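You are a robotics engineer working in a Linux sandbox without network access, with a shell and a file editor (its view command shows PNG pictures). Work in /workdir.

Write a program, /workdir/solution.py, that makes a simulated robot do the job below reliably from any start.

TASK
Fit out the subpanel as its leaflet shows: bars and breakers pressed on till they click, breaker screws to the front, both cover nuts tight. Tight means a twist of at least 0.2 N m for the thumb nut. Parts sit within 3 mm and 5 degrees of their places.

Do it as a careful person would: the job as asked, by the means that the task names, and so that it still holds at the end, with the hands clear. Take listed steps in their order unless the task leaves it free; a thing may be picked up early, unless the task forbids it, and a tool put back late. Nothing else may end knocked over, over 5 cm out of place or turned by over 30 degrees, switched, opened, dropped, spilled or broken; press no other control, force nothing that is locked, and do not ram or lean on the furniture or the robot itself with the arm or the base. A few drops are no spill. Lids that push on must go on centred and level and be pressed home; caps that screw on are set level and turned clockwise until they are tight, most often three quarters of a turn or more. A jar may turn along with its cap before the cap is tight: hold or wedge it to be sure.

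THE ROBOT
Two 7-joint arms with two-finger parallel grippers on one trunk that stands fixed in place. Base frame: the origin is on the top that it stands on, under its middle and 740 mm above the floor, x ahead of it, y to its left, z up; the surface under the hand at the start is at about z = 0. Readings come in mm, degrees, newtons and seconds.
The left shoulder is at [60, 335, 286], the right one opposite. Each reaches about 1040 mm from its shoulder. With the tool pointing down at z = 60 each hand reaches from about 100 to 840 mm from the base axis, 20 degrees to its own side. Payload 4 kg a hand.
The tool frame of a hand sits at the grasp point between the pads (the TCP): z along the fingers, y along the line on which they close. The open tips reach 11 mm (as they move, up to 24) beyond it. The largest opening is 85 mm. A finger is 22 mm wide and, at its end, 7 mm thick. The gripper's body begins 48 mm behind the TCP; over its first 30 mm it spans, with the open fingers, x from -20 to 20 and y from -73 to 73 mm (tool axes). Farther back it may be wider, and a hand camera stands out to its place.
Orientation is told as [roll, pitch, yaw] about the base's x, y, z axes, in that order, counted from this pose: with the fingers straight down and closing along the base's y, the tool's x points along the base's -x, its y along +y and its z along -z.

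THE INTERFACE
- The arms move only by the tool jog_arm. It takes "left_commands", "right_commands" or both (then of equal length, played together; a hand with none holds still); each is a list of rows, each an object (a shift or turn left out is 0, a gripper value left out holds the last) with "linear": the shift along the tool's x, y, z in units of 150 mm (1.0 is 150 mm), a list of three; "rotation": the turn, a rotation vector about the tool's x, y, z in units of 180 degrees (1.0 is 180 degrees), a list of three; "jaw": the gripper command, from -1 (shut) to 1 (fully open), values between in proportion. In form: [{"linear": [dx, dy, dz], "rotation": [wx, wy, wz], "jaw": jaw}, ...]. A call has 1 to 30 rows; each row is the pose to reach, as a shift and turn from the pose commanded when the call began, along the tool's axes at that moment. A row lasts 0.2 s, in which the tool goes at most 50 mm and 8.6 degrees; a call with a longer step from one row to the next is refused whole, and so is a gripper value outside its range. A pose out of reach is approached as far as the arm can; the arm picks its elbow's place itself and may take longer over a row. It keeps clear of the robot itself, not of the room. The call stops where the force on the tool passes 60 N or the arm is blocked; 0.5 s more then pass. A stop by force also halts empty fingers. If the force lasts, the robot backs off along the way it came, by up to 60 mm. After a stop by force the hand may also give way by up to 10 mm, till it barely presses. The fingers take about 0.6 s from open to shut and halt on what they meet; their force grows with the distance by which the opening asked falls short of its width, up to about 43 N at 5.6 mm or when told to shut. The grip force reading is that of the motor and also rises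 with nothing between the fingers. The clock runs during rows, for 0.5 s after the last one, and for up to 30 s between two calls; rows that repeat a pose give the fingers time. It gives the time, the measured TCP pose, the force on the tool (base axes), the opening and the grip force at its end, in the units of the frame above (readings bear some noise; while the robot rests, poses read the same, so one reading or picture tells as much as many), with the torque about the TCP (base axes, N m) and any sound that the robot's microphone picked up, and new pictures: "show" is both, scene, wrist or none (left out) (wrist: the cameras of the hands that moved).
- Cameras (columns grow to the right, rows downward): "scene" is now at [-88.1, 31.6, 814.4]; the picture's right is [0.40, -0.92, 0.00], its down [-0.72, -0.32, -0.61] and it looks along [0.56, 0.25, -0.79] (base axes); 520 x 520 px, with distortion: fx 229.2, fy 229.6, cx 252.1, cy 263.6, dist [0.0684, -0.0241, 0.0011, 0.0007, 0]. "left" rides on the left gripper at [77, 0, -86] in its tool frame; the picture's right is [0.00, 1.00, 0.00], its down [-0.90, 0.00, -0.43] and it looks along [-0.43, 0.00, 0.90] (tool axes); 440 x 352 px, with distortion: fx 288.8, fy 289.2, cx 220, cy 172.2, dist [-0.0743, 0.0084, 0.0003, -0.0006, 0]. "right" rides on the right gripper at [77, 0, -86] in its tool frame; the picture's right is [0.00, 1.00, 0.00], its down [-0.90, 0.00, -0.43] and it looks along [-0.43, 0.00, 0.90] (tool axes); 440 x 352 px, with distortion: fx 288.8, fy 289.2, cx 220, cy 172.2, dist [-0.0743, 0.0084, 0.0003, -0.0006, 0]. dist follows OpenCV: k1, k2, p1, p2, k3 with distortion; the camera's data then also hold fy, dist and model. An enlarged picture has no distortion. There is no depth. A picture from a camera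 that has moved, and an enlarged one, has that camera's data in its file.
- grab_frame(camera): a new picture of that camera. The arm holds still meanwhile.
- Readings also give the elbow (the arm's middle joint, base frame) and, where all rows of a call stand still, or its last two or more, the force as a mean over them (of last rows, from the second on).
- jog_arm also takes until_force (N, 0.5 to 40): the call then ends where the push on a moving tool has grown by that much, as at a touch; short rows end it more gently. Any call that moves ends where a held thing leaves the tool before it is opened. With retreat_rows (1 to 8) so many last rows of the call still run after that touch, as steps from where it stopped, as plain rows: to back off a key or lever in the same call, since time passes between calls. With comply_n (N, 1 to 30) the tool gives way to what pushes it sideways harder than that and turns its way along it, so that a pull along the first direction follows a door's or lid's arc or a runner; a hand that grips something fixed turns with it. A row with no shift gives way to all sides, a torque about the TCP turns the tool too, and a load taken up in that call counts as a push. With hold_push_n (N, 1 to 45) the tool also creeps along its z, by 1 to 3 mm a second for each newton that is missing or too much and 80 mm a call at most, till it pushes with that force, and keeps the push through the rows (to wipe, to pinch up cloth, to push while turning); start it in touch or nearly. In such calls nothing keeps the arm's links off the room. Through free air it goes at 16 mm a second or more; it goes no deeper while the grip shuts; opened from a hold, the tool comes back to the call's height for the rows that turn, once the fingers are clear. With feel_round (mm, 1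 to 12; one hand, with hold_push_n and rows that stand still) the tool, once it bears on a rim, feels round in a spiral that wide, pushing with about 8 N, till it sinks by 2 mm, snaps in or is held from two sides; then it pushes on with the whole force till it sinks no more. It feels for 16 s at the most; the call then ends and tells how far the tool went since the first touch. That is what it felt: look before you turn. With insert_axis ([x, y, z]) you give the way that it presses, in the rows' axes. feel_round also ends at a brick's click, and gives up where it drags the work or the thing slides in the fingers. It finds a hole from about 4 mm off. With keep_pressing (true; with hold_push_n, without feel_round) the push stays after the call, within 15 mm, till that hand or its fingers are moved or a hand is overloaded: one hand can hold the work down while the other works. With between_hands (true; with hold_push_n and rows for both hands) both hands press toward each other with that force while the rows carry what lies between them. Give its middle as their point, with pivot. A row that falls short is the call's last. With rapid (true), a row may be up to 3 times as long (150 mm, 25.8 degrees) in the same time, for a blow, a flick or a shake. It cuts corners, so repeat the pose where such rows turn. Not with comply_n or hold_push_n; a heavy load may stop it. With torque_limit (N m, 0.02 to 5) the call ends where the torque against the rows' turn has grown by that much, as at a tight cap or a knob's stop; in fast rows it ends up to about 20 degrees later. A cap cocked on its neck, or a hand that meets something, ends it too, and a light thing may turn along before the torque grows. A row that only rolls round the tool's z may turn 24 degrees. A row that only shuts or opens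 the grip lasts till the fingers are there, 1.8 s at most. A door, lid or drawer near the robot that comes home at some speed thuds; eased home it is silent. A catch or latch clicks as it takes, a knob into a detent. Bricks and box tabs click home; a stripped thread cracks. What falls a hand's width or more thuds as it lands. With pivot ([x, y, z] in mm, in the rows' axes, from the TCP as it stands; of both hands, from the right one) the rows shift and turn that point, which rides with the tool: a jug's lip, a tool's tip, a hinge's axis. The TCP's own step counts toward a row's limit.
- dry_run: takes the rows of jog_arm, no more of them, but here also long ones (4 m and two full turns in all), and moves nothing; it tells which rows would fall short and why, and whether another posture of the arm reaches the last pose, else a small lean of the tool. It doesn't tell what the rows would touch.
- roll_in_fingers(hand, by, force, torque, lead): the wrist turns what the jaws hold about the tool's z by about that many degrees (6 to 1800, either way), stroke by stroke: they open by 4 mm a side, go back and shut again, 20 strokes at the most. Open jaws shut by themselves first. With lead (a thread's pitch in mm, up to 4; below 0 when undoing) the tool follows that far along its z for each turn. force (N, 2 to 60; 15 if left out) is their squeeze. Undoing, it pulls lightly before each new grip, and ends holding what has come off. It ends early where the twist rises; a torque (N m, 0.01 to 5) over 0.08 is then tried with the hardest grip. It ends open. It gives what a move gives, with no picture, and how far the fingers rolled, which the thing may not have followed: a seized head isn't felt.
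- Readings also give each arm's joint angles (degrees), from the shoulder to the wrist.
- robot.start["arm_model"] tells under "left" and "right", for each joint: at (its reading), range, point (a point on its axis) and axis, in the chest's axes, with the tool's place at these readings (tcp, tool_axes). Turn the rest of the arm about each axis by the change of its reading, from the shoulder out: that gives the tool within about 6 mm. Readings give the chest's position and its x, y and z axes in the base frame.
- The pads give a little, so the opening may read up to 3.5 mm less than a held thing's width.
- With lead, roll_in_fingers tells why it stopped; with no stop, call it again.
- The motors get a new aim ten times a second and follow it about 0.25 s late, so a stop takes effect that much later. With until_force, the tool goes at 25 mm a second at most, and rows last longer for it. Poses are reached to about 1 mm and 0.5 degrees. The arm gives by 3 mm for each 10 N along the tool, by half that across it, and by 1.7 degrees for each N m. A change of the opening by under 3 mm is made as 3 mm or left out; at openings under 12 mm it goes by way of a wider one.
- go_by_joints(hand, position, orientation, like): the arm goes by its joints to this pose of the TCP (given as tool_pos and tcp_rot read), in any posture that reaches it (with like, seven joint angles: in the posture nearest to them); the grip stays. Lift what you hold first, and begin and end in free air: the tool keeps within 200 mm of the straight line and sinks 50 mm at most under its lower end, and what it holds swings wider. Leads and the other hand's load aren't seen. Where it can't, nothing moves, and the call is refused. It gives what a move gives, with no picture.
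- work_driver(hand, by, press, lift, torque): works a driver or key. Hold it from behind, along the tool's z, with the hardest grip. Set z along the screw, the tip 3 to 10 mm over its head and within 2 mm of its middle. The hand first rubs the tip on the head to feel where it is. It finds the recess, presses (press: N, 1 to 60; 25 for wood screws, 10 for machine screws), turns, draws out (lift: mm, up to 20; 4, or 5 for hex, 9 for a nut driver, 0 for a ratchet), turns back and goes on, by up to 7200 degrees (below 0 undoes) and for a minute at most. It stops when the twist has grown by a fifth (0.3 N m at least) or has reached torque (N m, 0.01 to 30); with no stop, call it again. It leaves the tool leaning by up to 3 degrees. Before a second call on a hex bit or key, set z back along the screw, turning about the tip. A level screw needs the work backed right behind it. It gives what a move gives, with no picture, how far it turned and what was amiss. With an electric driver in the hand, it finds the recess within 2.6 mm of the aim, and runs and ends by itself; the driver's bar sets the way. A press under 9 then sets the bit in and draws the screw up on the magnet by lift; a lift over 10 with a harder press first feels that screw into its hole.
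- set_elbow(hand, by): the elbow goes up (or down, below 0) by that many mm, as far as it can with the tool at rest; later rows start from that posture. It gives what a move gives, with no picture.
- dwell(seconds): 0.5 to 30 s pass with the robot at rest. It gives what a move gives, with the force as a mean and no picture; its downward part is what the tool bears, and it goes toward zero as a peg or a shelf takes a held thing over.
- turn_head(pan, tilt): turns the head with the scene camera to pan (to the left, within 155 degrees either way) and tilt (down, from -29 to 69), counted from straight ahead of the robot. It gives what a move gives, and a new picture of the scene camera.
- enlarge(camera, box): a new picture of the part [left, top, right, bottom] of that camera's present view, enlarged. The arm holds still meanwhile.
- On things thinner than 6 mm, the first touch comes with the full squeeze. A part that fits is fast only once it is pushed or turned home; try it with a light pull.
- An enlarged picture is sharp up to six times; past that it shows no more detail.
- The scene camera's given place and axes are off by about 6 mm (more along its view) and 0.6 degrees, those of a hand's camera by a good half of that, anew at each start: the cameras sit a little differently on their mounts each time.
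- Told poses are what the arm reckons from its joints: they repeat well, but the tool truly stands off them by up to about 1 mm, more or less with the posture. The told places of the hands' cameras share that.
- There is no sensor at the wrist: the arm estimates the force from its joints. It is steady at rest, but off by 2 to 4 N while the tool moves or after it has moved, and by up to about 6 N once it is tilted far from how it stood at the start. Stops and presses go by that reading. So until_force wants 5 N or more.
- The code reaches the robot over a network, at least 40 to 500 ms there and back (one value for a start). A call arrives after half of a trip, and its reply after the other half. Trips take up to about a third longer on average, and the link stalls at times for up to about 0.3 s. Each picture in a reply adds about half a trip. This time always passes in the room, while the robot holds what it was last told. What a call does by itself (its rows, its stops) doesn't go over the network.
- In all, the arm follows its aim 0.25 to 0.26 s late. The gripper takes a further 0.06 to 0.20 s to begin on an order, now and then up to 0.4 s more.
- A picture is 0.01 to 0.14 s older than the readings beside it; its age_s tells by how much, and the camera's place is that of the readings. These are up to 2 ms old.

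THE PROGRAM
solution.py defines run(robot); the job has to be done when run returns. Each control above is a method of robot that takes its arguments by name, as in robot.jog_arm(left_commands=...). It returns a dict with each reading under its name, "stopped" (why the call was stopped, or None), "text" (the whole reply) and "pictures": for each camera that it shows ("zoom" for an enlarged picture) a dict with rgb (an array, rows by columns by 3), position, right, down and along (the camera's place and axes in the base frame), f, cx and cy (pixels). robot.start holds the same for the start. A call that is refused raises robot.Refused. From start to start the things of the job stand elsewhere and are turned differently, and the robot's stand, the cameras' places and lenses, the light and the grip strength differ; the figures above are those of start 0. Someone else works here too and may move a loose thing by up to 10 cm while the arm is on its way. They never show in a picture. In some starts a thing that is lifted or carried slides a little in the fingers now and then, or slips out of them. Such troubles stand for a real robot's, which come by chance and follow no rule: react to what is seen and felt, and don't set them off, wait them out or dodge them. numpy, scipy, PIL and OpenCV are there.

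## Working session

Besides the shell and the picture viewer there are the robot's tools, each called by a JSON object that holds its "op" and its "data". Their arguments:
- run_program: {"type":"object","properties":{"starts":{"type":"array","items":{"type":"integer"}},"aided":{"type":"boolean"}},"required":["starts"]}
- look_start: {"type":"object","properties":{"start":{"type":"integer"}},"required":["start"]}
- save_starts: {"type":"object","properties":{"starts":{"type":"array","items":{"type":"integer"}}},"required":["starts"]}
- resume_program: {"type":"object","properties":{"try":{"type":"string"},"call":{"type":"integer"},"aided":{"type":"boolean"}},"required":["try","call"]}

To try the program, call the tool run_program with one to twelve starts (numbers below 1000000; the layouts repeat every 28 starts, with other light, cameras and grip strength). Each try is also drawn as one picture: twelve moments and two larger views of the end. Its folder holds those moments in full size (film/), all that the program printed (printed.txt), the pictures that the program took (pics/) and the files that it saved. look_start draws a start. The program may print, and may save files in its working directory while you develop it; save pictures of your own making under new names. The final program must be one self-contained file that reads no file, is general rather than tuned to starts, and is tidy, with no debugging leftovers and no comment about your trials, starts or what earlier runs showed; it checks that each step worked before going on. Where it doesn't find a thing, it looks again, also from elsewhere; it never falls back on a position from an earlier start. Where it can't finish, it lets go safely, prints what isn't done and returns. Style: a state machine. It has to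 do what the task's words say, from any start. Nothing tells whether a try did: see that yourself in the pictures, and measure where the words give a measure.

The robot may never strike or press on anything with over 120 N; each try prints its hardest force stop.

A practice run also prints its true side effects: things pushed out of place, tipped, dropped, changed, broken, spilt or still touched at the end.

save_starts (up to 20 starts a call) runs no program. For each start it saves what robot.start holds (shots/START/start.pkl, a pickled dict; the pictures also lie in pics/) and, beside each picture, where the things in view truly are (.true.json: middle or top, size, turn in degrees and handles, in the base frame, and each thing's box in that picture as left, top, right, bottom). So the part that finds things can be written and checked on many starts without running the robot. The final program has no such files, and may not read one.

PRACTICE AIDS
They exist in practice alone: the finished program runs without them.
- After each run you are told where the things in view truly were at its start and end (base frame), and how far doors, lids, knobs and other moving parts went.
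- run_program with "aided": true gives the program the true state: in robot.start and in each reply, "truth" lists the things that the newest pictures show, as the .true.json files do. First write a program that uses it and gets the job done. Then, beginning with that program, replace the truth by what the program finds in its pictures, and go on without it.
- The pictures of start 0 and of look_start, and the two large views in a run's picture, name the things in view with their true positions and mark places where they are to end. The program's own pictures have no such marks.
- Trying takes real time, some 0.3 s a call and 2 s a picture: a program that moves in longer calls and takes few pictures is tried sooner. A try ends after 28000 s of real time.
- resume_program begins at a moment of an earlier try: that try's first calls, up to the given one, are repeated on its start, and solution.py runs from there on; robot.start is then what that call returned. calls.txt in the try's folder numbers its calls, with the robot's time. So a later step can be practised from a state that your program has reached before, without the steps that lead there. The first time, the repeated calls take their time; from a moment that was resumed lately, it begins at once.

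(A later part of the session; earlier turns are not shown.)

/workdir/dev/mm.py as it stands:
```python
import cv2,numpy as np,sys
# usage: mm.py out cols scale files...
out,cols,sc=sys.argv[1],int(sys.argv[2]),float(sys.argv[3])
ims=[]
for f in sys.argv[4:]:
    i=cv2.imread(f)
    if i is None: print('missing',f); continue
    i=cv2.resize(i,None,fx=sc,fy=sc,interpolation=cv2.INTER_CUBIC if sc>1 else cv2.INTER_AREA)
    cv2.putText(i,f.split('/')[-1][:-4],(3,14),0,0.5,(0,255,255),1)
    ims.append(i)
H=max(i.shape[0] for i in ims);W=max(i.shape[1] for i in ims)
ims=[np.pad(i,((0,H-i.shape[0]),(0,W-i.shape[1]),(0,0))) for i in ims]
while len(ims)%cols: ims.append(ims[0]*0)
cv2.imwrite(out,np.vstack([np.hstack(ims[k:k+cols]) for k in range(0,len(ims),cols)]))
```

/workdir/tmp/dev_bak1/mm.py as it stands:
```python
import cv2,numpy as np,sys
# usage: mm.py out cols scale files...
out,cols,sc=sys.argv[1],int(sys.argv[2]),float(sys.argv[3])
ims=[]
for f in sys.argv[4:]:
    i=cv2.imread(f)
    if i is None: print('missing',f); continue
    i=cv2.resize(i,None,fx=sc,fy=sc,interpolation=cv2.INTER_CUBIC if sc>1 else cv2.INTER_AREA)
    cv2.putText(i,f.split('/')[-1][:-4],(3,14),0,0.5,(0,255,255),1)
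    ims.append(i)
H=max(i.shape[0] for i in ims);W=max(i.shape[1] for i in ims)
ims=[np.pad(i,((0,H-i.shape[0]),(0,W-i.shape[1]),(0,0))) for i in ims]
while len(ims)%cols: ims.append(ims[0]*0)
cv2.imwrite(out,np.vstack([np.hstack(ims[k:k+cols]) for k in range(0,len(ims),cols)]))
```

```bash
cd /workdir/dev; cat p6.py; cat d1.py d2.py build.sh lg.sh
```

```text
# ---------------------------------------------------------------- the job

CLEAR = 93.0   # height above all that stands on the table or in the box
PATIENCE = 45  # effort allowed for one step: a choice counts one, a trouble three
ATTEMPTS = 3   # at a seat with one grasp

# Where the camera looks, from how far, and the hand's spin and tilt
LOOKOUTS = [((480, 320, 0), 340, 0, 25), ((260, 260, 0), 420, 0, 0), ((660, 300, 0), 340, 0, 25),
            ((800, 250, 0), 350, 0, 25), ((960, 260, 0), 350, 0, 40)]
CLOSE_LOOKOUTS = [((x, y, 0), 250, 0, tilt) for y in (385, 160)
                  for x, tilt in ((400, 15), (530, 25), (660, 25), (780, 25), (890, 35), (990, 52))]
SIDE_LOOKOUTS = [((x, 330, 0), 280, 70, 0) for x in (400, 550, 700)] + [((250, 330, 0), 330, 0, -10)]
SIDES_OF_BOX = [(300, 80, 0), (290, 0, 45), (250, 0, 0), (290, -60, 0)]

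SLIDES = (0, 4, 8, 12)  # how far a part may have slid down between the pads
# How freely a part may shift and turn in the fingers, along the tool's axes
IN_HAND = {'grommet': (3, 1.5, 3, 0.6, 0.25, 0.6), 'breaker': (3, 1.5, 3, 0.6, 0.25, 0.6), 'bar': (3, 1.5, 3, 0.6, 1.5, 0.6),
           'cover': (3, 1.5, 3, 0.6, 1.5, 0.6), 'nut': (0.15, 1.5, 3, 0.6, 0.25, 0.1)}


class Job:
    """The state machine: each state is a method that returns the next one."""

    def __init__(self, robot):
        self.arm, self.world, self.steps = Arm(robot), None, leaflet()
        self.move = self.held = self.goal = self.lost_at = None
        self.checked, self.effort, self.attempt, self.dropped, self.tight = [], 0, 0, False, False

    def run(self):
        state = self.prepare
        while state:
            try:
                state = state()
            except Trouble as trouble:
                print(f'Trouble in {state.__name__}: {trouble}')
                self.effort += 3
                state = self.recover if self.effort < PATIENCE else self.give_up if self.effort < PATIENCE + 12 else None
        print('Not done: ' + ', '.join(kind for kind, _ in self.steps) if self.steps else 'The subpanel is fitted out.')

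    # ------------------------------------------------------------ helpers

    def above(self, T, mind_leaflets=True):
        """The pose over T in which the hand and its load pass over everything."""
        cloud = hand_points(0, FULL_OPENING)
        if self.held is not None:
            cloud = np.vstack([cloud, apply(self.held, self.move.part.shape.corners())])
        T = raised(T, max(CLEAR - apply(T, cloud)[:, 2].min(), 0))
        if self.world and mind_leaflets:
            T = pose((0, max(4 - self.world.leaflet_gap(apply(T, cloud)), 0), 0)) @ T
        return T

    def rise(self):
        top = self.above(self.arm.aim, False)
        if top[2, 3] > self.arm.aim[2, 3] + 3:
            self.arm.go(top, step=20)

    def travel(self, target, opening=None):
        """Takes the hand over everything to the pose above a target."""
        arm, end = self.arm, self.above(target, False)
        self.rise()
        for attempt in range(3):
            path = [self.above(T) for T in arm.line(arm.aim, end, 35)[:-1]]
            if attempt == 2 or (arm.twisted() and len(path) > 1):
                arm.untwist()
                path = [self.above(T) for T in arm.line(arm.aim, end, 35)[:-1]]
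            arm.go(*path, end, opening=opening)
            if np.abs(arm.tool - end)[:3, 3].max() < 4 and np.abs(turn_of(inv(end) @ arm.tool)).max() < 3:
                return
            arm.aim = arm.tool
        raise Trouble('the arm fell short of its aim')

    def gaze(self, point, distance, spin, tilt, points=None):
        self.travel(self.arm.gazing(np.asarray(point, float), distance, spin, tilt), FULL_OPENING)
        self.arm.call('dwell', seconds=0.5)
        return self.arm.look(points)

    def clearest_lookout(self, part):
        """Of the lookouts on a part that the arm can take up, the one from which least of it is hidden."""
        def drawback(lookout):
            tool = self.above(self.arm.gazing(*lookout))
            eye = (tool @ self.arm.seat)[:3, 3]
            rays = apply(part.pose, outline(part.shape)) - eye
            hidden = cast(self.world.things(part), eye, unit(rays))[0] < np.linalg.norm(rays, axis=1) - 1
            return 8 * hidden.mean() + strain(tool) + lookout[1] / 100

        return min(product([part.middle], (190, 260), (0, -60, 60, -110, 110), (-10, 10, 25, 40, 55)), key=drawback)

    def needed(self):
        return Counter(kind for kind, _ in self.steps)

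    def missing(self):
        return self.needed() - Counter(part.kind for part in self.world.loose)

    def measure_held(self, view):
        """Finds how the part sits in the fingers."""
        arm, part = self.arm, self.move.part
        pads, fits = arm.tool @ pose((0, 0, tip_of(self.move.width) - 7)), []
        for slide in SLIDES:
            slack = IN_HAND[FAMILY[part.kind]] + np.array([0, 0, 0, 0, 0.2 * slide, 0])
            T, support = fit(part.shape, arm.tool @ self.held @ pose(-slide * part.pose[2, :3]), [view],
                             self.world.things(), slack, (3, 2, 1.2, 0.8, 0.6), pads)
            fits.append((support + 0.05 * (slide == 0), T))
        support, T = max(fits, key=lambda result: result[0])
        if support > GONE:
            self.held = inv(arm.tool) @ T

    def holds(self):
        return self.held is not None and abs(self.arm.opening - self.move.width) < 6

    def let_go(self, play):
        """Eases off, opens the fingers a little and tells where that left the part."""
        arm = self.arm
        arm.go(arm.tool)
        left_at, self.held = arm.tool @ self.held, None
        arm.grip(self.move.width + 2 * play)
        return left_at

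    def step_done(self):
        self.world.fitted.append((self.move.part.shape, self.world.box @ self.steps.pop(0)[1]))
        self.effort = 0
        return self.choose

    # ------------------------------------------------------------ finding things

    def prepare(self):
        self.arm.park_right_arm()
        self.arm.untwist()
        return self.find_box

    def find_box(self):
        """Finds the box, and uses it to learn how the camera sits on the hand."""
        for lookout in [((560, 250, 0), 400, 0, 25)] + LOOKOUTS:
            view = self.gaze(*lookout)
            for _, box in Pattern('box').search(view, 1)[:1]:
                middle, corners = apply(box, (0, 0, 20)), apply(box, SHAPES['box'].corners(5))
                result = calibrate([self.gaze(middle, *side, corners) for side in SIDES_OF_BOX], box)
                if result:
                    self.arm.mount, self.world = result[0], World(result[1])
                    return self.survey
        raise Trouble("the box wasn't found")

    def survey(self):
        views = [self.gaze(*lookout) for lookout in LOOKOUTS]
        for view in views:
            self.world.take_in(view, self.needed())
        self.world.note_leaflets(views)
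        return self.search

    def search(self):
        """Looks from more and more places till every part that is still needed has been found."""
        lookouts = SIDE_LOOKOUTS + CLOSE_LOOKOUTS
        if self.lost_at is not None:
            lookouts = sorted(LOOKOUTS + lookouts, key=lambda lookout: np.linalg.norm(lookout[0] - self.lost_at) - lookout[1])
        for lookout in lookouts:
            if self.missing():
                self.world.take_in(self.gaze(*lookout), self.needed(), self.dropped)
        self.checked = []
        if self.missing():
            self.dropped, self.world.mistaken = True, []
        return self.choose

    # ------------------------------------------------------------ picking up

    def choose(self):
        self.effort += 1
        if not self.steps or self.effort > PATIENCE:
            return self.finish
        self.move = self.world.plan(*self.steps[0])
        if self.move is None:
            self.effort += 12
            self.lost_at = self.world.box[:3, 3]
            self.world.loose = [p for p in self.world.loose if p.kind != self.steps[0][0]]
            raise Trouble(f'no {self.steps[0][0]} was found that can be grasped')
        if self.move.part not in self.checked:
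            return self.inspect
        self.checked = []
        return self.stroke if self.move.purpose == 'stroke' else self.grasp

    def inspect(self):
        """Looks at the chosen part and its neighbours from close by."""
        part, world = self.move.part, self.world
        missing, believed, around = self.missing(), part.pose, apply(part.pose, part.shape.corners(50))
        self.lost_at = part.middle
        self.travel(part.pose @ self.move.grasp, FULL_OPENING)
        world.take_in(self.arm.look(around), self.needed(), self.dropped)
        if part.pose is believed and part in world.loose:
            world.take_in(self.gaze(*self.clearest_lookout(part), around), self.needed(), self.dropped)
        if part.pose is believed:
            world.rule_out(part)
        self.checked.append(part)
        return self.search if self.missing() - missing else self.choose

    def grasp(self):
        arm, move, part = self.arm, self.move, self.move.part
        target, pads = part.pose @ move.grasp, (0, 0, tip_of(move.width))
        self.travel(target, move.opening)
        arm.trim(self.above(target, False), pads, 0.9)
        if arm.shift((0, 0, target[2, 3] - arm.tool[2, 3]), 5, touch=8) and arm.tool[2, 3] > target[2, 3] + 2:
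            raise Trouble(f'the fingers met something on the way to the {part.kind}')
        arm.trim(target, pads, 0.9)
        view = arm.look(apply(part.pose, part.shape.corners(6)))
        seen = measure(view, part.kind, part.pose, self.world.things(part))
        if seen.in_sight > 0.25:
            moved = np.linalg.norm(apply(seen.pose @ move.grasp, pads) - apply(target, pads))
            if seen.score < GONE or moved > 3:
                raise Trouble(f'the {part.kind} has moved')
            part.pose = seen.pose
        self.held = inv(arm.tool) @ part.pose
        arm.grip(0)
        self.world.loose.remove(part)
        if not self.holds():
            arm.grip(move.opening)
            raise Trouble(f'the fingers missed the {part.kind}')
        return self.carry

    def stroke(self):
        """Draws a part from the wall, or tips it upright, under the finger tips."""
        arm, move, part = self.arm, self.move, self.move.part
        start = part.pose @ move.grasp
        self.travel(start, 0)
        arm.shift((0, 0, start[2, 3] + 8 - arm.tool[2, 3]), 5, touch=8)
        arm.trim(raised(start, 8), (0, 0, tip_of(0)))
        arm.shift((0, 0, -14), 3, touch=6)
        if abs(arm.tool[2, 3] - start[2, 3]) > 3.5:
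            raise Trouble(f'the finger tips missed the {part.kind}')
        arm.shift((0, 0, -2.5), 3)
        arm.shift(move.shift, 2)
        part.pose = move.goal
        return self.choose

    def carry(self):
        arm, move = self.arm, self.move
        escape, self.attempt = self.world.escape(move.part), 0
        arm.shift((0, 0, 2), 2)
        if escape.any():
            arm.shift(escape, 2)
        self.travel(move.goal @ inv(self.held))
        self.measure_held(arm.look(apply(arm.tool @ self.held, move.part.shape.corners(15))))
        if not self.holds():
            raise Trouble(f'the {move.part.kind} has slipped')
        return self.align if move.purpose == 'fit' else self.set_down

    # ------------------------------------------------------------ putting down and fitting

    def set_down(self):
        """Puts the part on a free place of the table."""
        arm, world, move, part = self.arm, self.world, self.move, self.move.part
        wanted, goal = move.goal if move.purpose == 'set down' else part.pose, None
        if part.kind != 'cover':
            places, cost = world.free_places(part, rest_near(part.kind, wanted))
            cost += np.linalg.norm((places - wanted)[:, :2], axis=(1, 2)) / 20
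            goal = world.put_down(part, inv(self.held), move.width, places, cost)
        goal = wanted if goal is None else goal
        target = goal @ inv(self.held)
        world.avoid.append(goal[:3, 3])
        self.travel(target)
        arm.go(raised(target, -4), step=4, touch=6)
        if arm.tool[2, 3] > target[2, 3] + 12 and goal is not wanted and self.effort < PATIENCE:
            raise Trouble(f'the {part.kind} met something on its way down')
        world.avoid.pop()
        self.let_go(6)
        part.pose, part.failed = goal, []
        world.loose.append(part)
        return self.choose if self.effort < PATIENCE else self.give_up

    def align(self):
        """Holds the part just over its seat, and measures both in one picture."""
        arm, world, part = self.arm, self.world, self.move.part
        (kind, seat), fitting = self.steps[0], FITTING[FAMILY[part.kind]]
        if not world.can_fit(kind, seat, inv(self.held)[None], np.array([self.move.width]), 0.5)[0]:
            raise Trouble(f'the {kind} sits badly in the fingers')
        self.goal = world.seated(kind, seat, inv(self.held))
        hover = pose(-4 * world.box[:3, 0] * (kind in CAPS)) @ raised(self.goal @ inv(self.held), fitting.entry + 5)
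        if not self.attempt:
            self.travel(hover)
        if arm.go(hover, step=5, touch=8):
            arm.shift((0, 0, 3), 3)
            if arm.tool[2, 3] > hover[2, 3] + 16:
                raise Trouble(f'the {kind} met something over its seat')
        view = arm.look(np.vstack([apply(arm.tool @ self.held, part.shape.corners(8)), apply(self.goal, part.shape.corners(22))]))
        self.measure_held(view)
        if kind != 'nut':
            box, support = fit(SHAPES['box'], world.box, [view], world.things()[1:] + [(part.shape, arm.tool @ self.held)],
                               (2, 2, 0.4, 0.15, 0.15, 0.15), (2.5, 1.5, 1, 0.7), pose(self.goal[:3, 3]))
            self.goal = box @ inv(world.box) @ self.goal if support > 0.4 else self.goal
        target = raised(self.goal @ inv(self.held), fitting.entry + 3)
        if not arm.go(target, step=3, touch=8):
            arm.trim(target, self.held[:3, 3], 0.45)
        return self.insert

    def insert(self):
        """Lowers the part into its guides, by feel if need be, and presses it home."""
        arm, kind = self.arm, self.move.part.kind
        fitting, unloaded, clicks = FITTING[FAMILY[kind]], arm.force, arm.clicks

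        def height():
            return (arm.tool @ self.held - self.goal)[2, 3]

        def home():
            return arm.clicks > clicks if fitting.clicks else height() < fitting.rest + 2.5

        def press():
            line = arm.aim[:3, 3]
            for _ in range(14):
                load, limit = arm.force - unloaded, min(fitting.push, 51 if height() < fitting.guided else 18)
                bottomed = not fitting.clicks and height() < fitting.rest + 1 and load[2] > 0.3 * fitting.push
                if arm.clicks > clicks or bottomed or load[2] > limit or height() < fitting.rest - 5:
                    return
                line = line + 0.3 * load
                arm.press(line, np.clip((limit + 4 - load[2]) / 3.2, 1.5, 8))

        arm.shift((0, 0, fitting.rest - height() - 3), 4, touch=8)
        press()
        strayed = False
        if not home() and height() > fitting.guided:
            arm.go(arm.tool)
            strayed = arm.feel_for_hole() > 4.5
            if not strayed:
                press()
        if home() and not strayed:
            return self.tighten if kind == 'nut' else self.release
        self.attempt += 1
        arm.go(arm.tool)
        arm.shift((0, 0, fitting.entry + 5 - height()), 4)
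        if self.attempt == ATTEMPTS or not self.holds():
            raise Trouble(f"the {kind} won't go home")
        return self.align

    def release(self):
        self.let_go(4.5)
        self.rise()
        return self.step_done if FITTING[FAMILY[self.move.part.kind]].clicks else self.verify

    def tighten(self):
        """Turns the nut down its stud till the twist rises."""
        arm, fitting = self.arm, FITTING['nut']
        if self.held is not None:
            self.let_go(6)
        centred = pose(self.goal[:3, 3] + (0, 0, fitting.rest + 5 + tip_of(self.move.width)), stance(0))
        arm.go(centred, step=5, opening=self.move.width + 12, touch=8)
        arm.trim(centred, within=0.5)
        for _ in range(5):
            stopped = arm.call('roll_in_fingers', hand='left', by=1800, force=15, lead=1.0, torque=0.45)
            arm.aim = arm.tool
            if stopped:
                break
        self.tight = 'rose to the torque' in (stopped or '')
        arm.grip(self.move.width + 20)
        return self.verify

    def verify(self):
        """Checks in a picture that the part has stayed in its seat."""
        arm, part = self.arm, self.move.part
        self.travel(arm.aim, FULL_OPENING)
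        view = arm.look(apply(self.goal, part.shape.corners(20)))
        seen = max((measure(view, part.kind, raised(self.goal, z), self.world.things(), (1, 1, 5, 2, 2, 2))
                    for z in (0, 5)), key=lambda s: s.score)
        miss = (seen.pose - self.goal)[:3, 3]
        seated = seen.score < SEEN or (np.linalg.norm(miss[:2]) < 3.5 and miss[2] < 2.8)
        if seen.score > GONE and seated and (self.tight or part.kind != 'nut'):
            return self.step_done
        self.attempt += 1
        if seen.score > GONE and part.kind == 'nut' and self.attempt <= ATTEMPTS:
            return self.tighten
        if seen.score > GONE:
            part.pose = seen.pose
            self.world.loose.append(part)
        self.lost_at, self.dropped = self.goal[:3, 3], True
        raise Trouble(f"the {part.kind} isn't in its seat")

    # ------------------------------------------------------------ mending and ending

    def recover(self):
        """Gets clear, puts down what is held, and looks afresh."""
        arm = self.arm
        arm.aim = arm.tool
        if self.move:
            self.move.part.failed.append(self.move.grasp)
        if self.held is not None and not self.holds():
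            self.lost_at, self.held, self.dropped = (arm.tool @ self.held)[:3, 3] * (1, 1, 0), None, True
        self.rise()
        self.checked = []
        if self.held is not None:
            return self.set_down
        return self.search if self.world else self.find_box

    def give_up(self):
        self.arm.aim = self.arm.tool
        if self.holds():
            self.rise()
            return self.set_down
        self.held = None
        return self.finish

    def finish(self):
        """Takes the open hand up and away from the work."""
        self.rise()
        self.arm.go(raised(self.arm.aim, max(260 - self.arm.aim[2, 3], 0)), opening=FULL_OPENING)


def run(robot):
    Job(robot).run()


# ================================================================ development logging
import pickle, time as _time
np.set_printoptions(suppress=True,linewidth=220,precision=1)
T0=_time.time(); LOG=open('log.txt','w'); DEV=SimpleNamespace(n=0,state='',view=None,items=[],calls=0,t=0,job=None)
def L(*a): print(*a,file=LOG,flush=True)
def P(T): return f'{T[:3,3].round(1)}{turn_of(T).round(1)}'
def KIND(s): return next((k for k in SHAPES if SHAPES[k] is s),'?')
def _flush():
    v=DEV.view
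    if v is None: return
    k=1.5; im=cv2.resize(v.rgb.clip(0,255).astype(np.uint8),None,fx=k,fy=k,interpolation=cv2.INTER_CUBIC)
    for kind,T in DEV.items[-14:]:
        p=v.project(apply(T,SHAPES[kind].points)); d,_=cast([(SHAPES[kind],T)]+v.hand,v.origin,v.rays(p))
        for q in p[(d>np.linalg.norm(apply(T,SHAPES[kind].points)-v.origin,axis=1)-.5)&v.shows(p)]: cv2.circle(im,tuple(np.int32(((q+.5)*k-.5)*8)),5,(0,255,0),-1,cv2.LINE_AA,3)
    cv2.imwrite(v.name+'.jpg',im[...,::-1]); DEV.view=None
_look=Arm.look
def look(self,points=None):
    _flush(); v=_look(self,points); DEV.calls+=1; DEV.n+=1; v.name=f'v{DEV.n:03d}_{DEV.state}'; DEV.view,DEV.items=v,[]; j=DEV.job
    L(f'   look {v.name} f={v.focal:.0f} call {DEV.calls}')
    w=j.world
    pickle.dump(dict(view=v.__dict__|dict(hand=None,rgb=cv2.imencode('.png',v.rgb.astype(np.uint8))[1]),tool=self.tool,opening=self.opening,held=j.held,goal=j.goal,
       move=j.move and j.move._replace(part=(j.move.part.kind,j.move.part.pose))._asdict(),nsteps=len(j.steps),
       world=w and dict(box=w.box,loose=[(p.kind,p.pose,p.score) for p in w.loose],fitted=[(KIND(s),T) for s,T in w.fitted],foot=w.leaflet_foot)),open(v.name+'.pkl','wb'))
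    return v
Arm.look=look
_call=Arm.call
def call(self,name,aim=None,**k):
    if _time.time()-T0>3300 or DEV.calls>1500: raise SystemExit('watchdog')
    r=_call(self,name,aim,**k); DEV.calls+=1; y=self.reply; DEV.t=y['time']
    extra=' | '.join(l for l in y['text'].split('\n') if l.startswith(('heard','stops','fingers','strokes')) or 'short' in l)
    s,l=spin_and_lean(self.tool)
    L(f"   {DEV.calls} t={y['time']:.0f} {name[:4]}{len(k.get('left_commands',[])) or ''}{'T' if 'until_force' in k else ''} p={self.tool[:3,3]} s={s:.0f} l={l.round()} e={(self.tool-self.aim)[:3,3]} F={self.force} w={self.opening} g={y['left_gripper_force']} j={np.round(y['left_joint angles']).astype(int).tolist()}",(r or '')[:110] if r and 'as was asked' not in r else 'TOUCH' if r else '',extra[:200])
    return r
Arm.call=call
_confirm=World.confirm
def confirm(self,view,part):
    T,kind=part.pose,part.kind; DEV.last=None; r=_confirm(self,view,part)
    if DEV.last and (not r or DEV.state=='inspect' and part is DEV.job.move.part or np.abs(part.pose-T).max()>2.5 or kind!=part.kind):
        L(f'     confirm {kind} {T[:2,3]} -> {DEV.last.kind} score {DEV.last.score:.2f} sight {DEV.last.in_sight:.2f} moved {P(inv(T)@DEV.last.pose)}',r,'' if part in self.loose else 'REMOVED')
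    if r and view is DEV.view: DEV.items.append((part.kind,part.pose))
    return r
World.confirm=confirm
_take=World.take_in
def take_in(self,view,needed,fallen=False):
    old={p:(p.kind,p.pose) for p in self.loose}; t=_time.process_time(); _take(self,view,needed,fallen)
    D=lambda p:f'{p.kind} {p.pose[:3,3].round()} {yaw_of(p.pose):.0f} up{p.pose[2,2]:.1f} s{p.score:.2f}'
    new=[p for p in self.loose if p not in old or np.abs(p.pose-old[p][1]).max()>4]
    L(f'     take_in {view.name} {_time.process_time()-t:.1f}s fallen={fallen} new',[D(p) for p in new],'gone',[D(p) for p in old if p not in self.loose],'missing',dict(needed-Counter(p.kind for p in self.loose)))
    if view is DEV.view: DEV.items+=[(p.kind,p.pose) for p in new]
World.take_in=take_in
_measure=measure
def measure(view,kind,T,others,slack=None):
    r=DEV.last=_measure(view,kind,T,others,slack); DEV.all.append(r)
    if DEV.state in('grasp','verify'): L(f'     measure {kind} score {r.score:.2f} sight {r.in_sight:.2f} moved {P(inv(T)@r.pose)}'); DEV.items.append((kind,r.pose))
    return r
DEV.all=[]; DEV.sup=[]
_mh=Job.measure_held
def measure_held(self,view):
    h=self.held; DEV.sup=[]; _mh(self,view)
    L(f'     held {self.move.part.kind} change {P(inv(h)@self.held)} supports {np.round(DEV.sup,2).tolist()}'); DEV.items.append((self.move.part.kind,self.arm.tool@self.held))
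Job.measure_held=measure_held
_fit=fit
def fit(shape,T,*a,**k):
    r=_fit(shape,T,*a,**k); DEV.sup.append(r[1])
    if shape is SHAPES['box']: L(f'     box support {r[1]:.2f} change {P(inv(T)@r[0])}'); DEV.items.append(('box',r[0]))
    return r
def _wrap(name):
    f=getattr(Job,name)
    def g(self):
        DEV.state,DEV.job=name,self; m=self.move
        L(f'{name} [{self.steps[0][0] if self.steps else ""} #{21-len(self.steps)}] t={DEV.t:.0f} effort={self.effort}')
        if name=='insert': L('     start',P(inv(self.goal)@self.arm.tool@self.held))
        try: r=f(self)
        except Trouble as e: L('  TROUBLE',e); print(f'[step {21-len(self.steps)} call {DEV.calls} view {DEV.n}]',end=' '); raise
        if name=='insert' and self.held is not None: L('     end',P(inv(self.goal)@self.arm.tool@self.held))
        if name=='find_box': L('     mount',P(self.arm.mount),'box',P(self.world.box))
        if name=='choose' and self.steps: m=self.move; s,l=spin_and_lean(m.part.pose@m.grasp); L(f'     plan {m.purpose} {m.part.kind} {m.part.pose[:3,3]} yaw {yaw_of(m.part.pose):.0f} w {m.width:.0f}/{m.opening:.0f} spin {s:.0f} lean {l} to {m.goal[:2,3]}')
        return r
    g.__name__=name; setattr(Job,name,g)
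for _n in 'prepare find_box survey search choose inspect grasp stroke carry set_down align insert release tighten verify recover give_up finish'.split(): _wrap(_n)
def run(robot):
    t=_time.time(); DEV.calls=2
    try: Job(robot).run()
    finally: _flush(); print(f'robot time {DEV.t:.0f} real {_time.time()-t:.0f} cpu {_time.process_time():.0f} views {DEV.n} calls {DEV.calls}')


# ================================================================ development: forced drops
_rng=np.random.default_rng(int(_time.time()*1000)%100000); _dropped=set(); _carry=Job.carry
def carry(self):
    m,arm=self.move,self.arm; key=len(self.steps); fam=FAMILY[m.part.kind]
    if key not in _dropped and m.part.upright and _rng.random()<{'breaker':.45,'grommet':.5,'bar':.8,'nut':.7,'cover':.5}[fam]:
        _dropped.add(key); DEV.state='carry'; arm.shift((0,0,2),2)
        if self.world.escape(m.part).any(): arm.shift(self.world.escape(m.part),2)
        arm.shift((0,0,_rng.uniform(30,45)),15)
        a=0 if fam=='cover' else _rng.choice([-1,1])*_rng.uniform(0,{'breaker':22,'bar':45,'grommet':30,'nut':25}[fam])
        axis=m.part.pose[:3,1 if fam=='breaker' else 0]; c=arm.aim[:3,3]
        T=pose(c,a*axis)@pose(-c)@arm.aim
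        if self.world.room(placed(T,hand_points(m.width,m.width+12)),[p for p in self.world.loose])[0][0]>5 and np.isfinite(strain(T)): arm.go(T,step=10)
        else: a=0
        arm.grip(m.width+12); arm.grip(m.width+12)
        L(f'FORCED DROP {m.part.kind} tilt {a:.0f}'); print(f'[drop {m.part.kind} tilt {a:.0f} call {DEV.calls} view {DEV.n}]',end=' ')
        raise Trouble('forced')
    return _carry(self)
carry.__name__='carry'; Job.carry=carry
#!/bin/bash
# build.sh [extra dev files]: concatenates the parts into solution.py
cd /workdir/dev; cat p[0-9].py "$@" > ../solution.py; python -m py_compile ../solution.py && wc -l ../solution.py
#!/bin/bash
# lg.sh run firstcall nlines [width]: log excerpt from a call number on
f=/workdir/runs/$1/log.txt; n=$(awk -v c=$2 '$1+0>=c && $2 ~ /^t=/ {print NR; exit}' $f)
sed -n "$n,$((n+$3))p" $f | grep -v "dwel\|^   look" | sed 's/ e=\[[^]]*\]//; s/ j=\[[^]]*\]//; s/stops so far.*//; s/  */ /g; s/\[ /[/g' | cut -c1-${4:-170}
```

```bash
cd /workdir; dev/lg.sh 026_start0 250 75 200; ls runs/026_start0 | head -5; ls runs | tail -12
```

```text
 251 t=613 jog_2 p=[467.6 359.2 118.9] s=-2 l=[0. 10.] F=[-0.2 -0.5 -0.1] w=23.8 g=0.1 
 252 t=617 jog_20T p=[466.5 358.6 28.1] s=-2 l=[0. 10.] F=[1.7 0.4 0.5] w=23.8 g=0.0 
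 measure neutral bar score 0.50 sight 1.00 moved [0.4 0.3 -0.2][0. 0. 0.]
 254 t=620 jog_2 p=[466.8 358.7 28.3] s=-2 l=[0. 10.] F=[1.2 1.4 2.2] w=14.9 g=42.9 
 255 t=621 jog_3 p=[467.7 359.3 30.5] s=-2 l=[0. 10.] F=[2. -0.5 0.7] w=14.9 g=42.6 
 256 t=623 jog_4 p=[466.9 359.3 64.2] s=-2 l=[0. 10.] F=[2.3 -0.1 -0.3] w=14.9 g=42.4 
 257 t=624 jog_5 p=[467.2 359.4 64.7] s=-5 l=[-28. 12.] F=[2.7 0. -1.4] w=14.9 g=42.8 
 258 t=626 jog_2 p=[467.1 359.2 64.5] s=-5 l=[-28. 12.] F=[2.7 -0.1 -0.7] w=27.1 g=0.1 
 259 t=627 jog_2 p=[467.1 359.3 64.5] s=-5 l=[-28. 12.] F=[2.8 0. -0.7] w=27.1 g=0.1 
FORCED DROP neutral bar tilt -29
recover [neutral bar #4] t=627 effort=5
 260 t=629 jog_5 p=[466.3 359. 139.9] s=-5 l=[-28. 12.] F=[1.6 -0.6 0.4] w=27.1 g=0.1 
search [neutral bar #4] t=629 effort=5
 261 t=631 jog_8 p=[449.2 318.6 229. ] s=0 l=[0. -25.] F=[0.3 -0.6 -0.4] w=84.8 g=0.1 
 take_in v061_search 4.4s fallen=True new ['neutral bar [458. 338. 8.] 2 up-0.0 s0.78'] gone [] missing {}
choose [neutral bar #4] t=632 effort=5
 plan stroke neutral bar [458.3 338.1 7.6] yaw 2 w 0/0 spin 92 lean [-0. -0.] to [458. 345.7]
inspect [neutral bar #4] t=632 effort=6
 264 t=641 jog_16 p=[458. 342. 117.1] s=92 l=[0. 0.] F=[1.9 -0.3 0.4] w=84.8 g=0.0 
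 confirm neutral bar [458.3 338.1] -> neutral bar score 0.57 sight 1.00 moved [0.6 -0.1 -1.4][-0. -0. 0.] True 
 take_in v062_inspect 4.4s fallen=True new ['neutral bar [462. 346. 8.] 3 up-0.0 s0.63'] gone [] missing {}
choose [neutral bar #4] t=641 effort=6
 plan stroke neutral bar [462.2 345.7 7.5] yaw 3 w 0/0 spin 93 lean [-0. 0.] to [461.9 353.2]
stroke [neutral bar #4] t=641 effort=7
 266 t=648 jog_2 p=[461.7 350.6 117.1] s=93 l=[0. 0.] F=[2.3 0.3 -1.1] w=0.0 g=35.1 
 267 t=652 jog_15T p=[461.5 350.5 46.9] s=93 l=[0. 0.] F=[2.1 -0.7 0.3] w=0.0 g=34.4 
 268 t=653 jog_6T p=[462.3 350.7 38.7] s=93 l=[0. 0.] F=[2.4 0.4 2.5] w=0.0 g=34.7 TOUCH 
 269 t=654 jog_2 p=[462.2 350.6 38.7] s=93 l=[0. -0.] F=[1.2 0.3 6.7] w=0.0 g=33.0 
 270 t=658 jog_16 p=[460.8 377.9 32.3] s=93 l=[0. 0.] F=[-0.3 -0.1 0.4] w=0.0 g=34.7 
choose [neutral bar #4] t=658 effort=7
 plan fit neutral bar [461.9 353.2 0. ] yaw 3 w 15/23 spin 3 lean [-0.7 15. ] to [614. 266.6]
inspect [neutral bar #4] t=658 effort=8
 271 t=660 jog_6 p=[460.8 378.2 117.1] s=93 l=[0. 0.] F=[-0.9 -0.5 -0.9] w=0.0 g=34.9 
 272 t=664 jog_15 p=[465.6 353.3 119.3] s=2 l=[-1. 15.] F=[3.7 -0.8 1.1] w=85.1 g=0.1 
 confirm neutral bar [461.9 353.2] -> neutral bar score 0.25 sight 1.00 moved [-7.7 -1.1 -0. ][0. 0. 0.8] False REMOVED
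 take_in v063_inspect 4.7s fallen=True new ['neutral bar [462. 315. 8.] -178 up-0.0 s0.58'] gone ['neutral bar [462. 353. 0.] 3 up1.0 s0.25'] missing {}
choose [neutral bar #4] t=664 effort=8
 plan stroke neutral bar [462.1 315.1 7.7] yaw -178 w 0/0 spin 90 lean [0. -0.] to [462.2 347. ]
inspect [neutral bar #4] t=664 effort=9
 274 t=673 jog_14 p=[461.2 326. 116.5] s=89 l=[-0. 0.] F=[0.9 -1.2 1.3] w=85.1 g=0.2 
 confirm neutral bar [462.1 315.1] -> neutral bar score 0.47 sight 1.00 moved [2.9 -0.1 1.5][-0. 0.1 0. ] True 
 take_in v064_inspect 4.9s fallen=True new ['neutral bar [458. 345. 8.] 2 up-0.0 s0.58'] gone [] missing {}
choose [neutral bar #4] t=673 effort=9
 plan stroke neutral bar [458.2 344.7 7.6] yaw 2 w 0/0 spin 92 lean [-0. -0.] to [458. 352.3]
stroke [neutral bar #4] t=673 effort=10
 276 t=680 jog_2 p=[457.8 348.9 117.6] s=91 l=[-0. 0.] F=[0.1 -1. -0.6] w=0.0 g=35.0 
 277 t=684 jog_16T p=[457.9 349.3 46.6] s=92 l=[-0. 0.] F=[2.7 1.1 0.8] w=0.0 g=34.9 
 278 t=686 jog_6T p=[458. 348.4 38.5] s=91 l=[-0. 0.] F=[1.5 1.5 1.3] w=0.0 g=32.9 TOUCH 
 279 t=687 jog_2 p=[458. 348.5 38.4] s=92 l=[-0. -0.] F=[0.3 2. 6.6] w=0.0 g=32.8 
 280 t=691 jog_16 p=[456.9 377. 32. ] s=91 l=[-0. 0.] F=[1.6 0.1 0.6] w=0.0 g=34.4 
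choose [neutral bar #4] t=691 effort=10
 plan fit neutral bar [458. 352.3 0. ] yaw 2 w 15/23 spin 2 lean [-0.3 10. ] to [614. 266.6]
inspect [neutral bar #4] t=691 effort=11
 281 t=693 jog_6 p=[456.5 376.7 117.8] s=92 l=[-0. 0.] F=[3.6 0.2 -0.6] w=0.0 g=34.3 
 282 t=697 jog_14 p=[469.6 352.7 118.4] s=2 l=[-0. 10.] F=[1.6 -0.1 1.3] w=84.8 g=0.1 
 confirm neutral bar [458. 352.3] -> neutral bar score 0.26 sight 1.00 moved [-3.7 -0.6 0. ][0. 0. 2.6] False REMOVED
 take_in v065_inspect 4.7s fallen=True new ['neutral bar [460. 314. 8.] -176 up-0.0 s0.68'] gone ['neutral bar [458. 352. 0.] 2 up1.0 s0.26'] missing {}
choose [neutral bar #4] t=697 effort=11
 plan stroke neutral bar [459.8 314.3 7.7] yaw -176 w 0/0 spin 90 lean [-0. 0.] to [460. 347.]
inspect [neutral bar #4] t=697 effort=12
 284 t=706 jog_14 p=[459.1 325.8 117.6] s=90 l=[0. -0.] F=[1.9 1.2 0.3] w=84.8 g=0.0 
 confirm neutral bar [459.8 314.3] -> neutral bar score 0.46 sight 1.00 moved [-0.4 -0. 1.2][-0. 0.4 0. ] False 
 take_in v066_inspect 4.6s fallen=True new ['neutral bar [459. 329. 0.] 4 up1.0 s0.57'] gone [] missing {}
choose [neutral bar #4] t=706 effort=12
 plan stroke neutral bar [458.9 328.9 0. ] yaw 4 w 0/0 spin 90 lean [0. -0.] to [459.1 358.3]
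stroke [neutral bar #4] t=706 effort=13
 286 t=712 jog_2 p=[458.5 328.8 117. ] s=90 l=[0. -0.] F=[1. -2.3 0.1] w=0.0 g=34.4 
 287 t=716 jog_14T p=[458.2 329.6 54.3] s=90 l=[0. -0.] F=[0.1 -0.7 -0.7] w=0.0 g=34.4 
calls.txt
film
film.png
log.txt
pics
024_start0
024_start1
024_start8
024_start9
025_start0
025_start1
025_start8
025_start9
026_start0
026_start2
026_start6
026_start7
```

```bash
cd /workdir; dev/lg.sh 026_start2 190 70 200
```

```text
 190 t=403 jog_6 p=[490.6 377.7 117.2] s=83 l=[-0. -0.] F=[1.6 -0.1 -0.8] w=0.0 g=37.7 
 191 t=406 jog_13 p=[486. 352.8 117.8] s=-7 l=[-1. -5.] F=[3.5 0.5 -0.7] w=84.7 g=0.0 
 confirm neutral bar [487. 352.8] -> neutral bar score 0.13 sight 1.00 moved [17.5 0.5 0. ][-0. 0. 3.5] False REMOVED
 take_in v044_inspect 4.2s fallen=True new ['neutral bar [491. 370. 8.] -4 up-0.0 s0.64'] gone ['neutral bar [487. 353. 0.] -8 up1.0 s0.13'] missing {}
choose [neutral bar #4] t=406 effort=8
 plan stroke neutral bar [490.9 369.7 7.6] yaw -4 w 0/0 spin 86 lean [0. 0.] to [491.5 377.3]
inspect [neutral bar #4] t=406 effort=9
 193 t=414 jog_14 p=[503.4 373.4 117.3] s=86 l=[0. 0.] F=[3.2 0.4 -0.3] w=84.7 g=0.1 
 confirm neutral bar [490.9 369.7] -> neutral bar score 0.72 sight 1.00 moved [-0.7 -0.1 -0. ][-0.1 -0.2 -0. ] True 
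 take_in v045_inspect 0.4s fallen=True new [] gone [] missing {}
choose [neutral bar #4] t=414 effort=9
 plan stroke neutral bar [490.3 369.8 7.5] yaw -4 w 0/0 spin 86 lean [0. -0.] to [490.8 377.4]
stroke [neutral bar #4] t=414 effort=10
 195 t=416 jog_2 p=[503.2 373.4 117. ] s=86 l=[0. 0.] F=[3.2 0.5 -0.3] w=0.0 g=39.0 
 196 t=419 jog_15T p=[502.4 373.4 47.2] s=86 l=[0. 0.] F=[2.4 0.6 -1.4] w=0.0 g=38.4 
 197 t=421 jog_6T p=[502.6 373.6 39. ] s=86 l=[0. 0.] F=[2.6 -0.3 0.4] w=0.0 g=38.5 TOUCH 
 198 t=422 jog_2 p=[502.7 373.6 38.9] s=86 l=[0. 0.] F=[1.6 -0.2 4.8] w=0.0 g=37.9 
 199 t=426 jog_16 p=[506.5 399.2 39.1] s=86 l=[-0. -0.] F=[3. -5.3 12.1] w=0.0 g=37.9 
choose [neutral bar #4] t=426 effort=10
 plan fit neutral bar [490.8 377.4 0. ] yaw -4 w 15/29 spin -4 lean [0. -0.] to [616.1 266.5]
inspect [neutral bar #4] t=426 effort=11
 200 t=428 jog_6 p=[504.9 401.7 117.1] s=86 l=[0. 0.] F=[2.3 0.4 -1.3] w=0.0 g=38.8 
 201 t=431 jog_13 p=[491.4 377.7 116.8] s=-5 l=[0. 0.] F=[2.4 2.2 -0.9] w=84.7 g=0.0 
 confirm neutral bar [490.8 377.4] -> neutral bar score 0.00 sight 1.00 moved [-8.5 2.4 -0. ][0. -0. 2.] False REMOVED
 take_in v046_inspect 4.6s fallen=True new ['neutral bar [492. 398. 8.] -2 up0.0 s0.62'] gone ['neutral bar [491. 377. 0.] -4 up1.0 s0.00'] missing {}
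choose [neutral bar #4] t=431 effort=11
 plan set down neutral bar [492.2 397.8 7.6] yaw -2 w 22/36 spin -2 lean [-0. -0.1] to [452.7 384.9]
inspect [neutral bar #4] t=431 effort=12
 203 t=437 jog_2 p=[509.5 386.5 117. ] s=-3 l=[0. -0.] F=[2.9 0. -1.4] w=84.7 g=0.0 
 confirm neutral bar [492.2 397.8] -> neutral bar score 0.56 sight 1.00 moved [-0.1 -0. 0.2][0. 0.1 -0. ] True 
 take_in v047_inspect 5.0s fallen=True new ['neutral bar [481. 377. 8.] 178 up-0.0 s0.59'] gone [] missing {}
choose [neutral bar #4] t=437 effort=12
 plan stroke neutral bar [481.5 376.6 7.6] yaw 178 w 0/0 spin -92 lean [0. -0.] to [481.2 369. ]
stroke [neutral bar #4] t=437 effort=13
 205 t=445 jog_13 p=[481.2 372. 116.6] s=-92 l=[-0. 0.] F=[2.7 0.1 -1.3] w=0.0 g=38.1 
 206 t=449 jog_15T p=[481. 371.8 47.3] s=-92 l=[-0. 0.] F=[3.1 2. -0.7] w=0.0 g=38.4 
 207 t=451 jog_6T p=[481.5 370.8 35.7] s=-92 l=[-0. 0.] F=[2.2 0.6 2.6] w=0.0 g=38.2 
 TROUBLE the finger tips missed the neutral bar
recover [neutral bar #4] t=451 effort=16
 208 t=452 jog_6 p=[480.7 371.9 115.4] s=-92 l=[-0. 0.] F=[3.1 0.3 -1. ] w=0.0 g=38.2 
search [neutral bar #4] t=452 effort=16
choose [neutral bar #4] t=452 effort=16
 plan stroke neutral bar [481.5 376.6 7.6] yaw 178 w 0/0 spin -92 lean [0. -0.] to [481.2 369. ]
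inspect [neutral bar #4] t=452 effort=17
 209 t=454 jog_2 p=[480.5 372.9 115.6] s=-92 l=[-0. 0.] F=[3.5 -0.4 -1.3] w=85.1 g=0.2 
 confirm neutral bar [481.5 376.6] -> neutral bar score 0.38 sight 1.00 moved [-1.2 -0. 0.3][-0. -2.7 0. ] False 
 take_in v048_inspect 4.6s fallen=True new ['neutral bar [492. 398. 8.] -2 up-0.0 s0.70'] gone [] missing {}
choose [neutral bar #4] t=454 effort=17
 plan set down neutral bar [492.2 398.1 7.7] yaw -2 w 22/36 spin -2 lean [0.1 -0. ] to [452.7 384.9]
grasp [neutral bar #4] t=454 effort=18
 211 t=462 jog_13 p=[509.7 387.2 115.1] s=-2 l=[0. 0.] F=[2.9 0.1 -1.2] w=36.3 g=0.0 
 212 t=463 jog_2T p=[509.7 386.9 116.5] s=-2 l=[0. 0.] F=[3.7 0.6 -0.4] w=36.3 g=0.1 
 213 t=467 jog_19T p=[509.6 386.8 26.8] s=-2 l=[0. 0.] F=[3.3 2. -1.3] w=36.3 g=0.2 
 measure neutral bar score 0.52 sight 1.00 moved [0. -0.1 -0.9][-0.1 -0. 0.2]
 215 t=468 jog_2 p=[509.7 386.8 27.1] s=-2 l=[0. 0.] F=[3. 2. -1.1] w=23.3 g=47.6 
carry [neutral bar #4] t=468 effort=18
 216 t=470 jog_3 p=[509.3 386.6 29.2] s=-2 l=[0. -0.] F=[3.8 0.3 -3.6] w=23.3 g=48.2 
 217 t=471 jog_6 p=[509.4 386.5 118.1] s=-2 l=[0. 0.] F=[1.5 1. -1.6] w=22.9 g=47.8 
 218 t=475 jog_13 p=[441.3 368.6 118. ] s=-90 l=[0. -0.] F=[3.3 0.2 -1.1] w=22.9 g=47.9 
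 held neutral bar change [0.4 -0. -0.4][-0. -0.2 0.4] supports [0.66, 0.67, 0.57, 0.6]
set_down [neutral bar #4] t=475 effort=18
 220 t=476 jog_2 p=[440.2 368.8 118.3] s=-90 l=[1. 0.] F=[2.8 -0.1 -0.9] w=22.9 g=47.6 
 221 t=482 jog_26T p=[439.8 367.8 27. ] s=-90 l=[1. 0.] F=[3.1 -0.2 -0.2] w=22.9 g=47.7 TOUCH 
 222 t=483 jog_2 p=[440. 367.9 27. ] s=-90 l=[1. 0.] F=[3.2 -0.3 -0.4] w=22.9 g=47.5 
```

```bash
cd /workdir/runs/026_start0; python ../../dev/mm.py /workdir/tmp/m.png 3 0.75 v061*.jpg v062*.jpg v063*.jpg v064*.jpg v065*.jpg v066*.jpg; cd ../026_start2;  python ../../dev/mm.py /workdir/tmp/m2.png 3 0.75 v043*.jpg v044*.jpg v045*.jpg v046*.jpg v047*.jpg v048*.jpg; grep -n "bar" /workdir/runs/026_start0/printed.txt | head
```

```text
4:[drop neutral bar tilt -29 call 259 view 60] Trouble in carry: forced
5:[step 4 call 289 view 66] Trouble in stroke: the finger tips missed the neutral bar
6:[step 4 call 298 view 67] Trouble in stroke: the finger tips missed the neutral bar
7:[step 4 call 350 view 77] Trouble in stroke: the finger tips missed the neutral bar
8:[step 4 call 383 view 83] Trouble in choose: no neutral bar was found that can be grasped
9:Not done: neutral bar, ground bar, main, red, yellow, yellow, white, blue, white, yellow, blue, blue, yellow, blank, cover, nut, nut
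```

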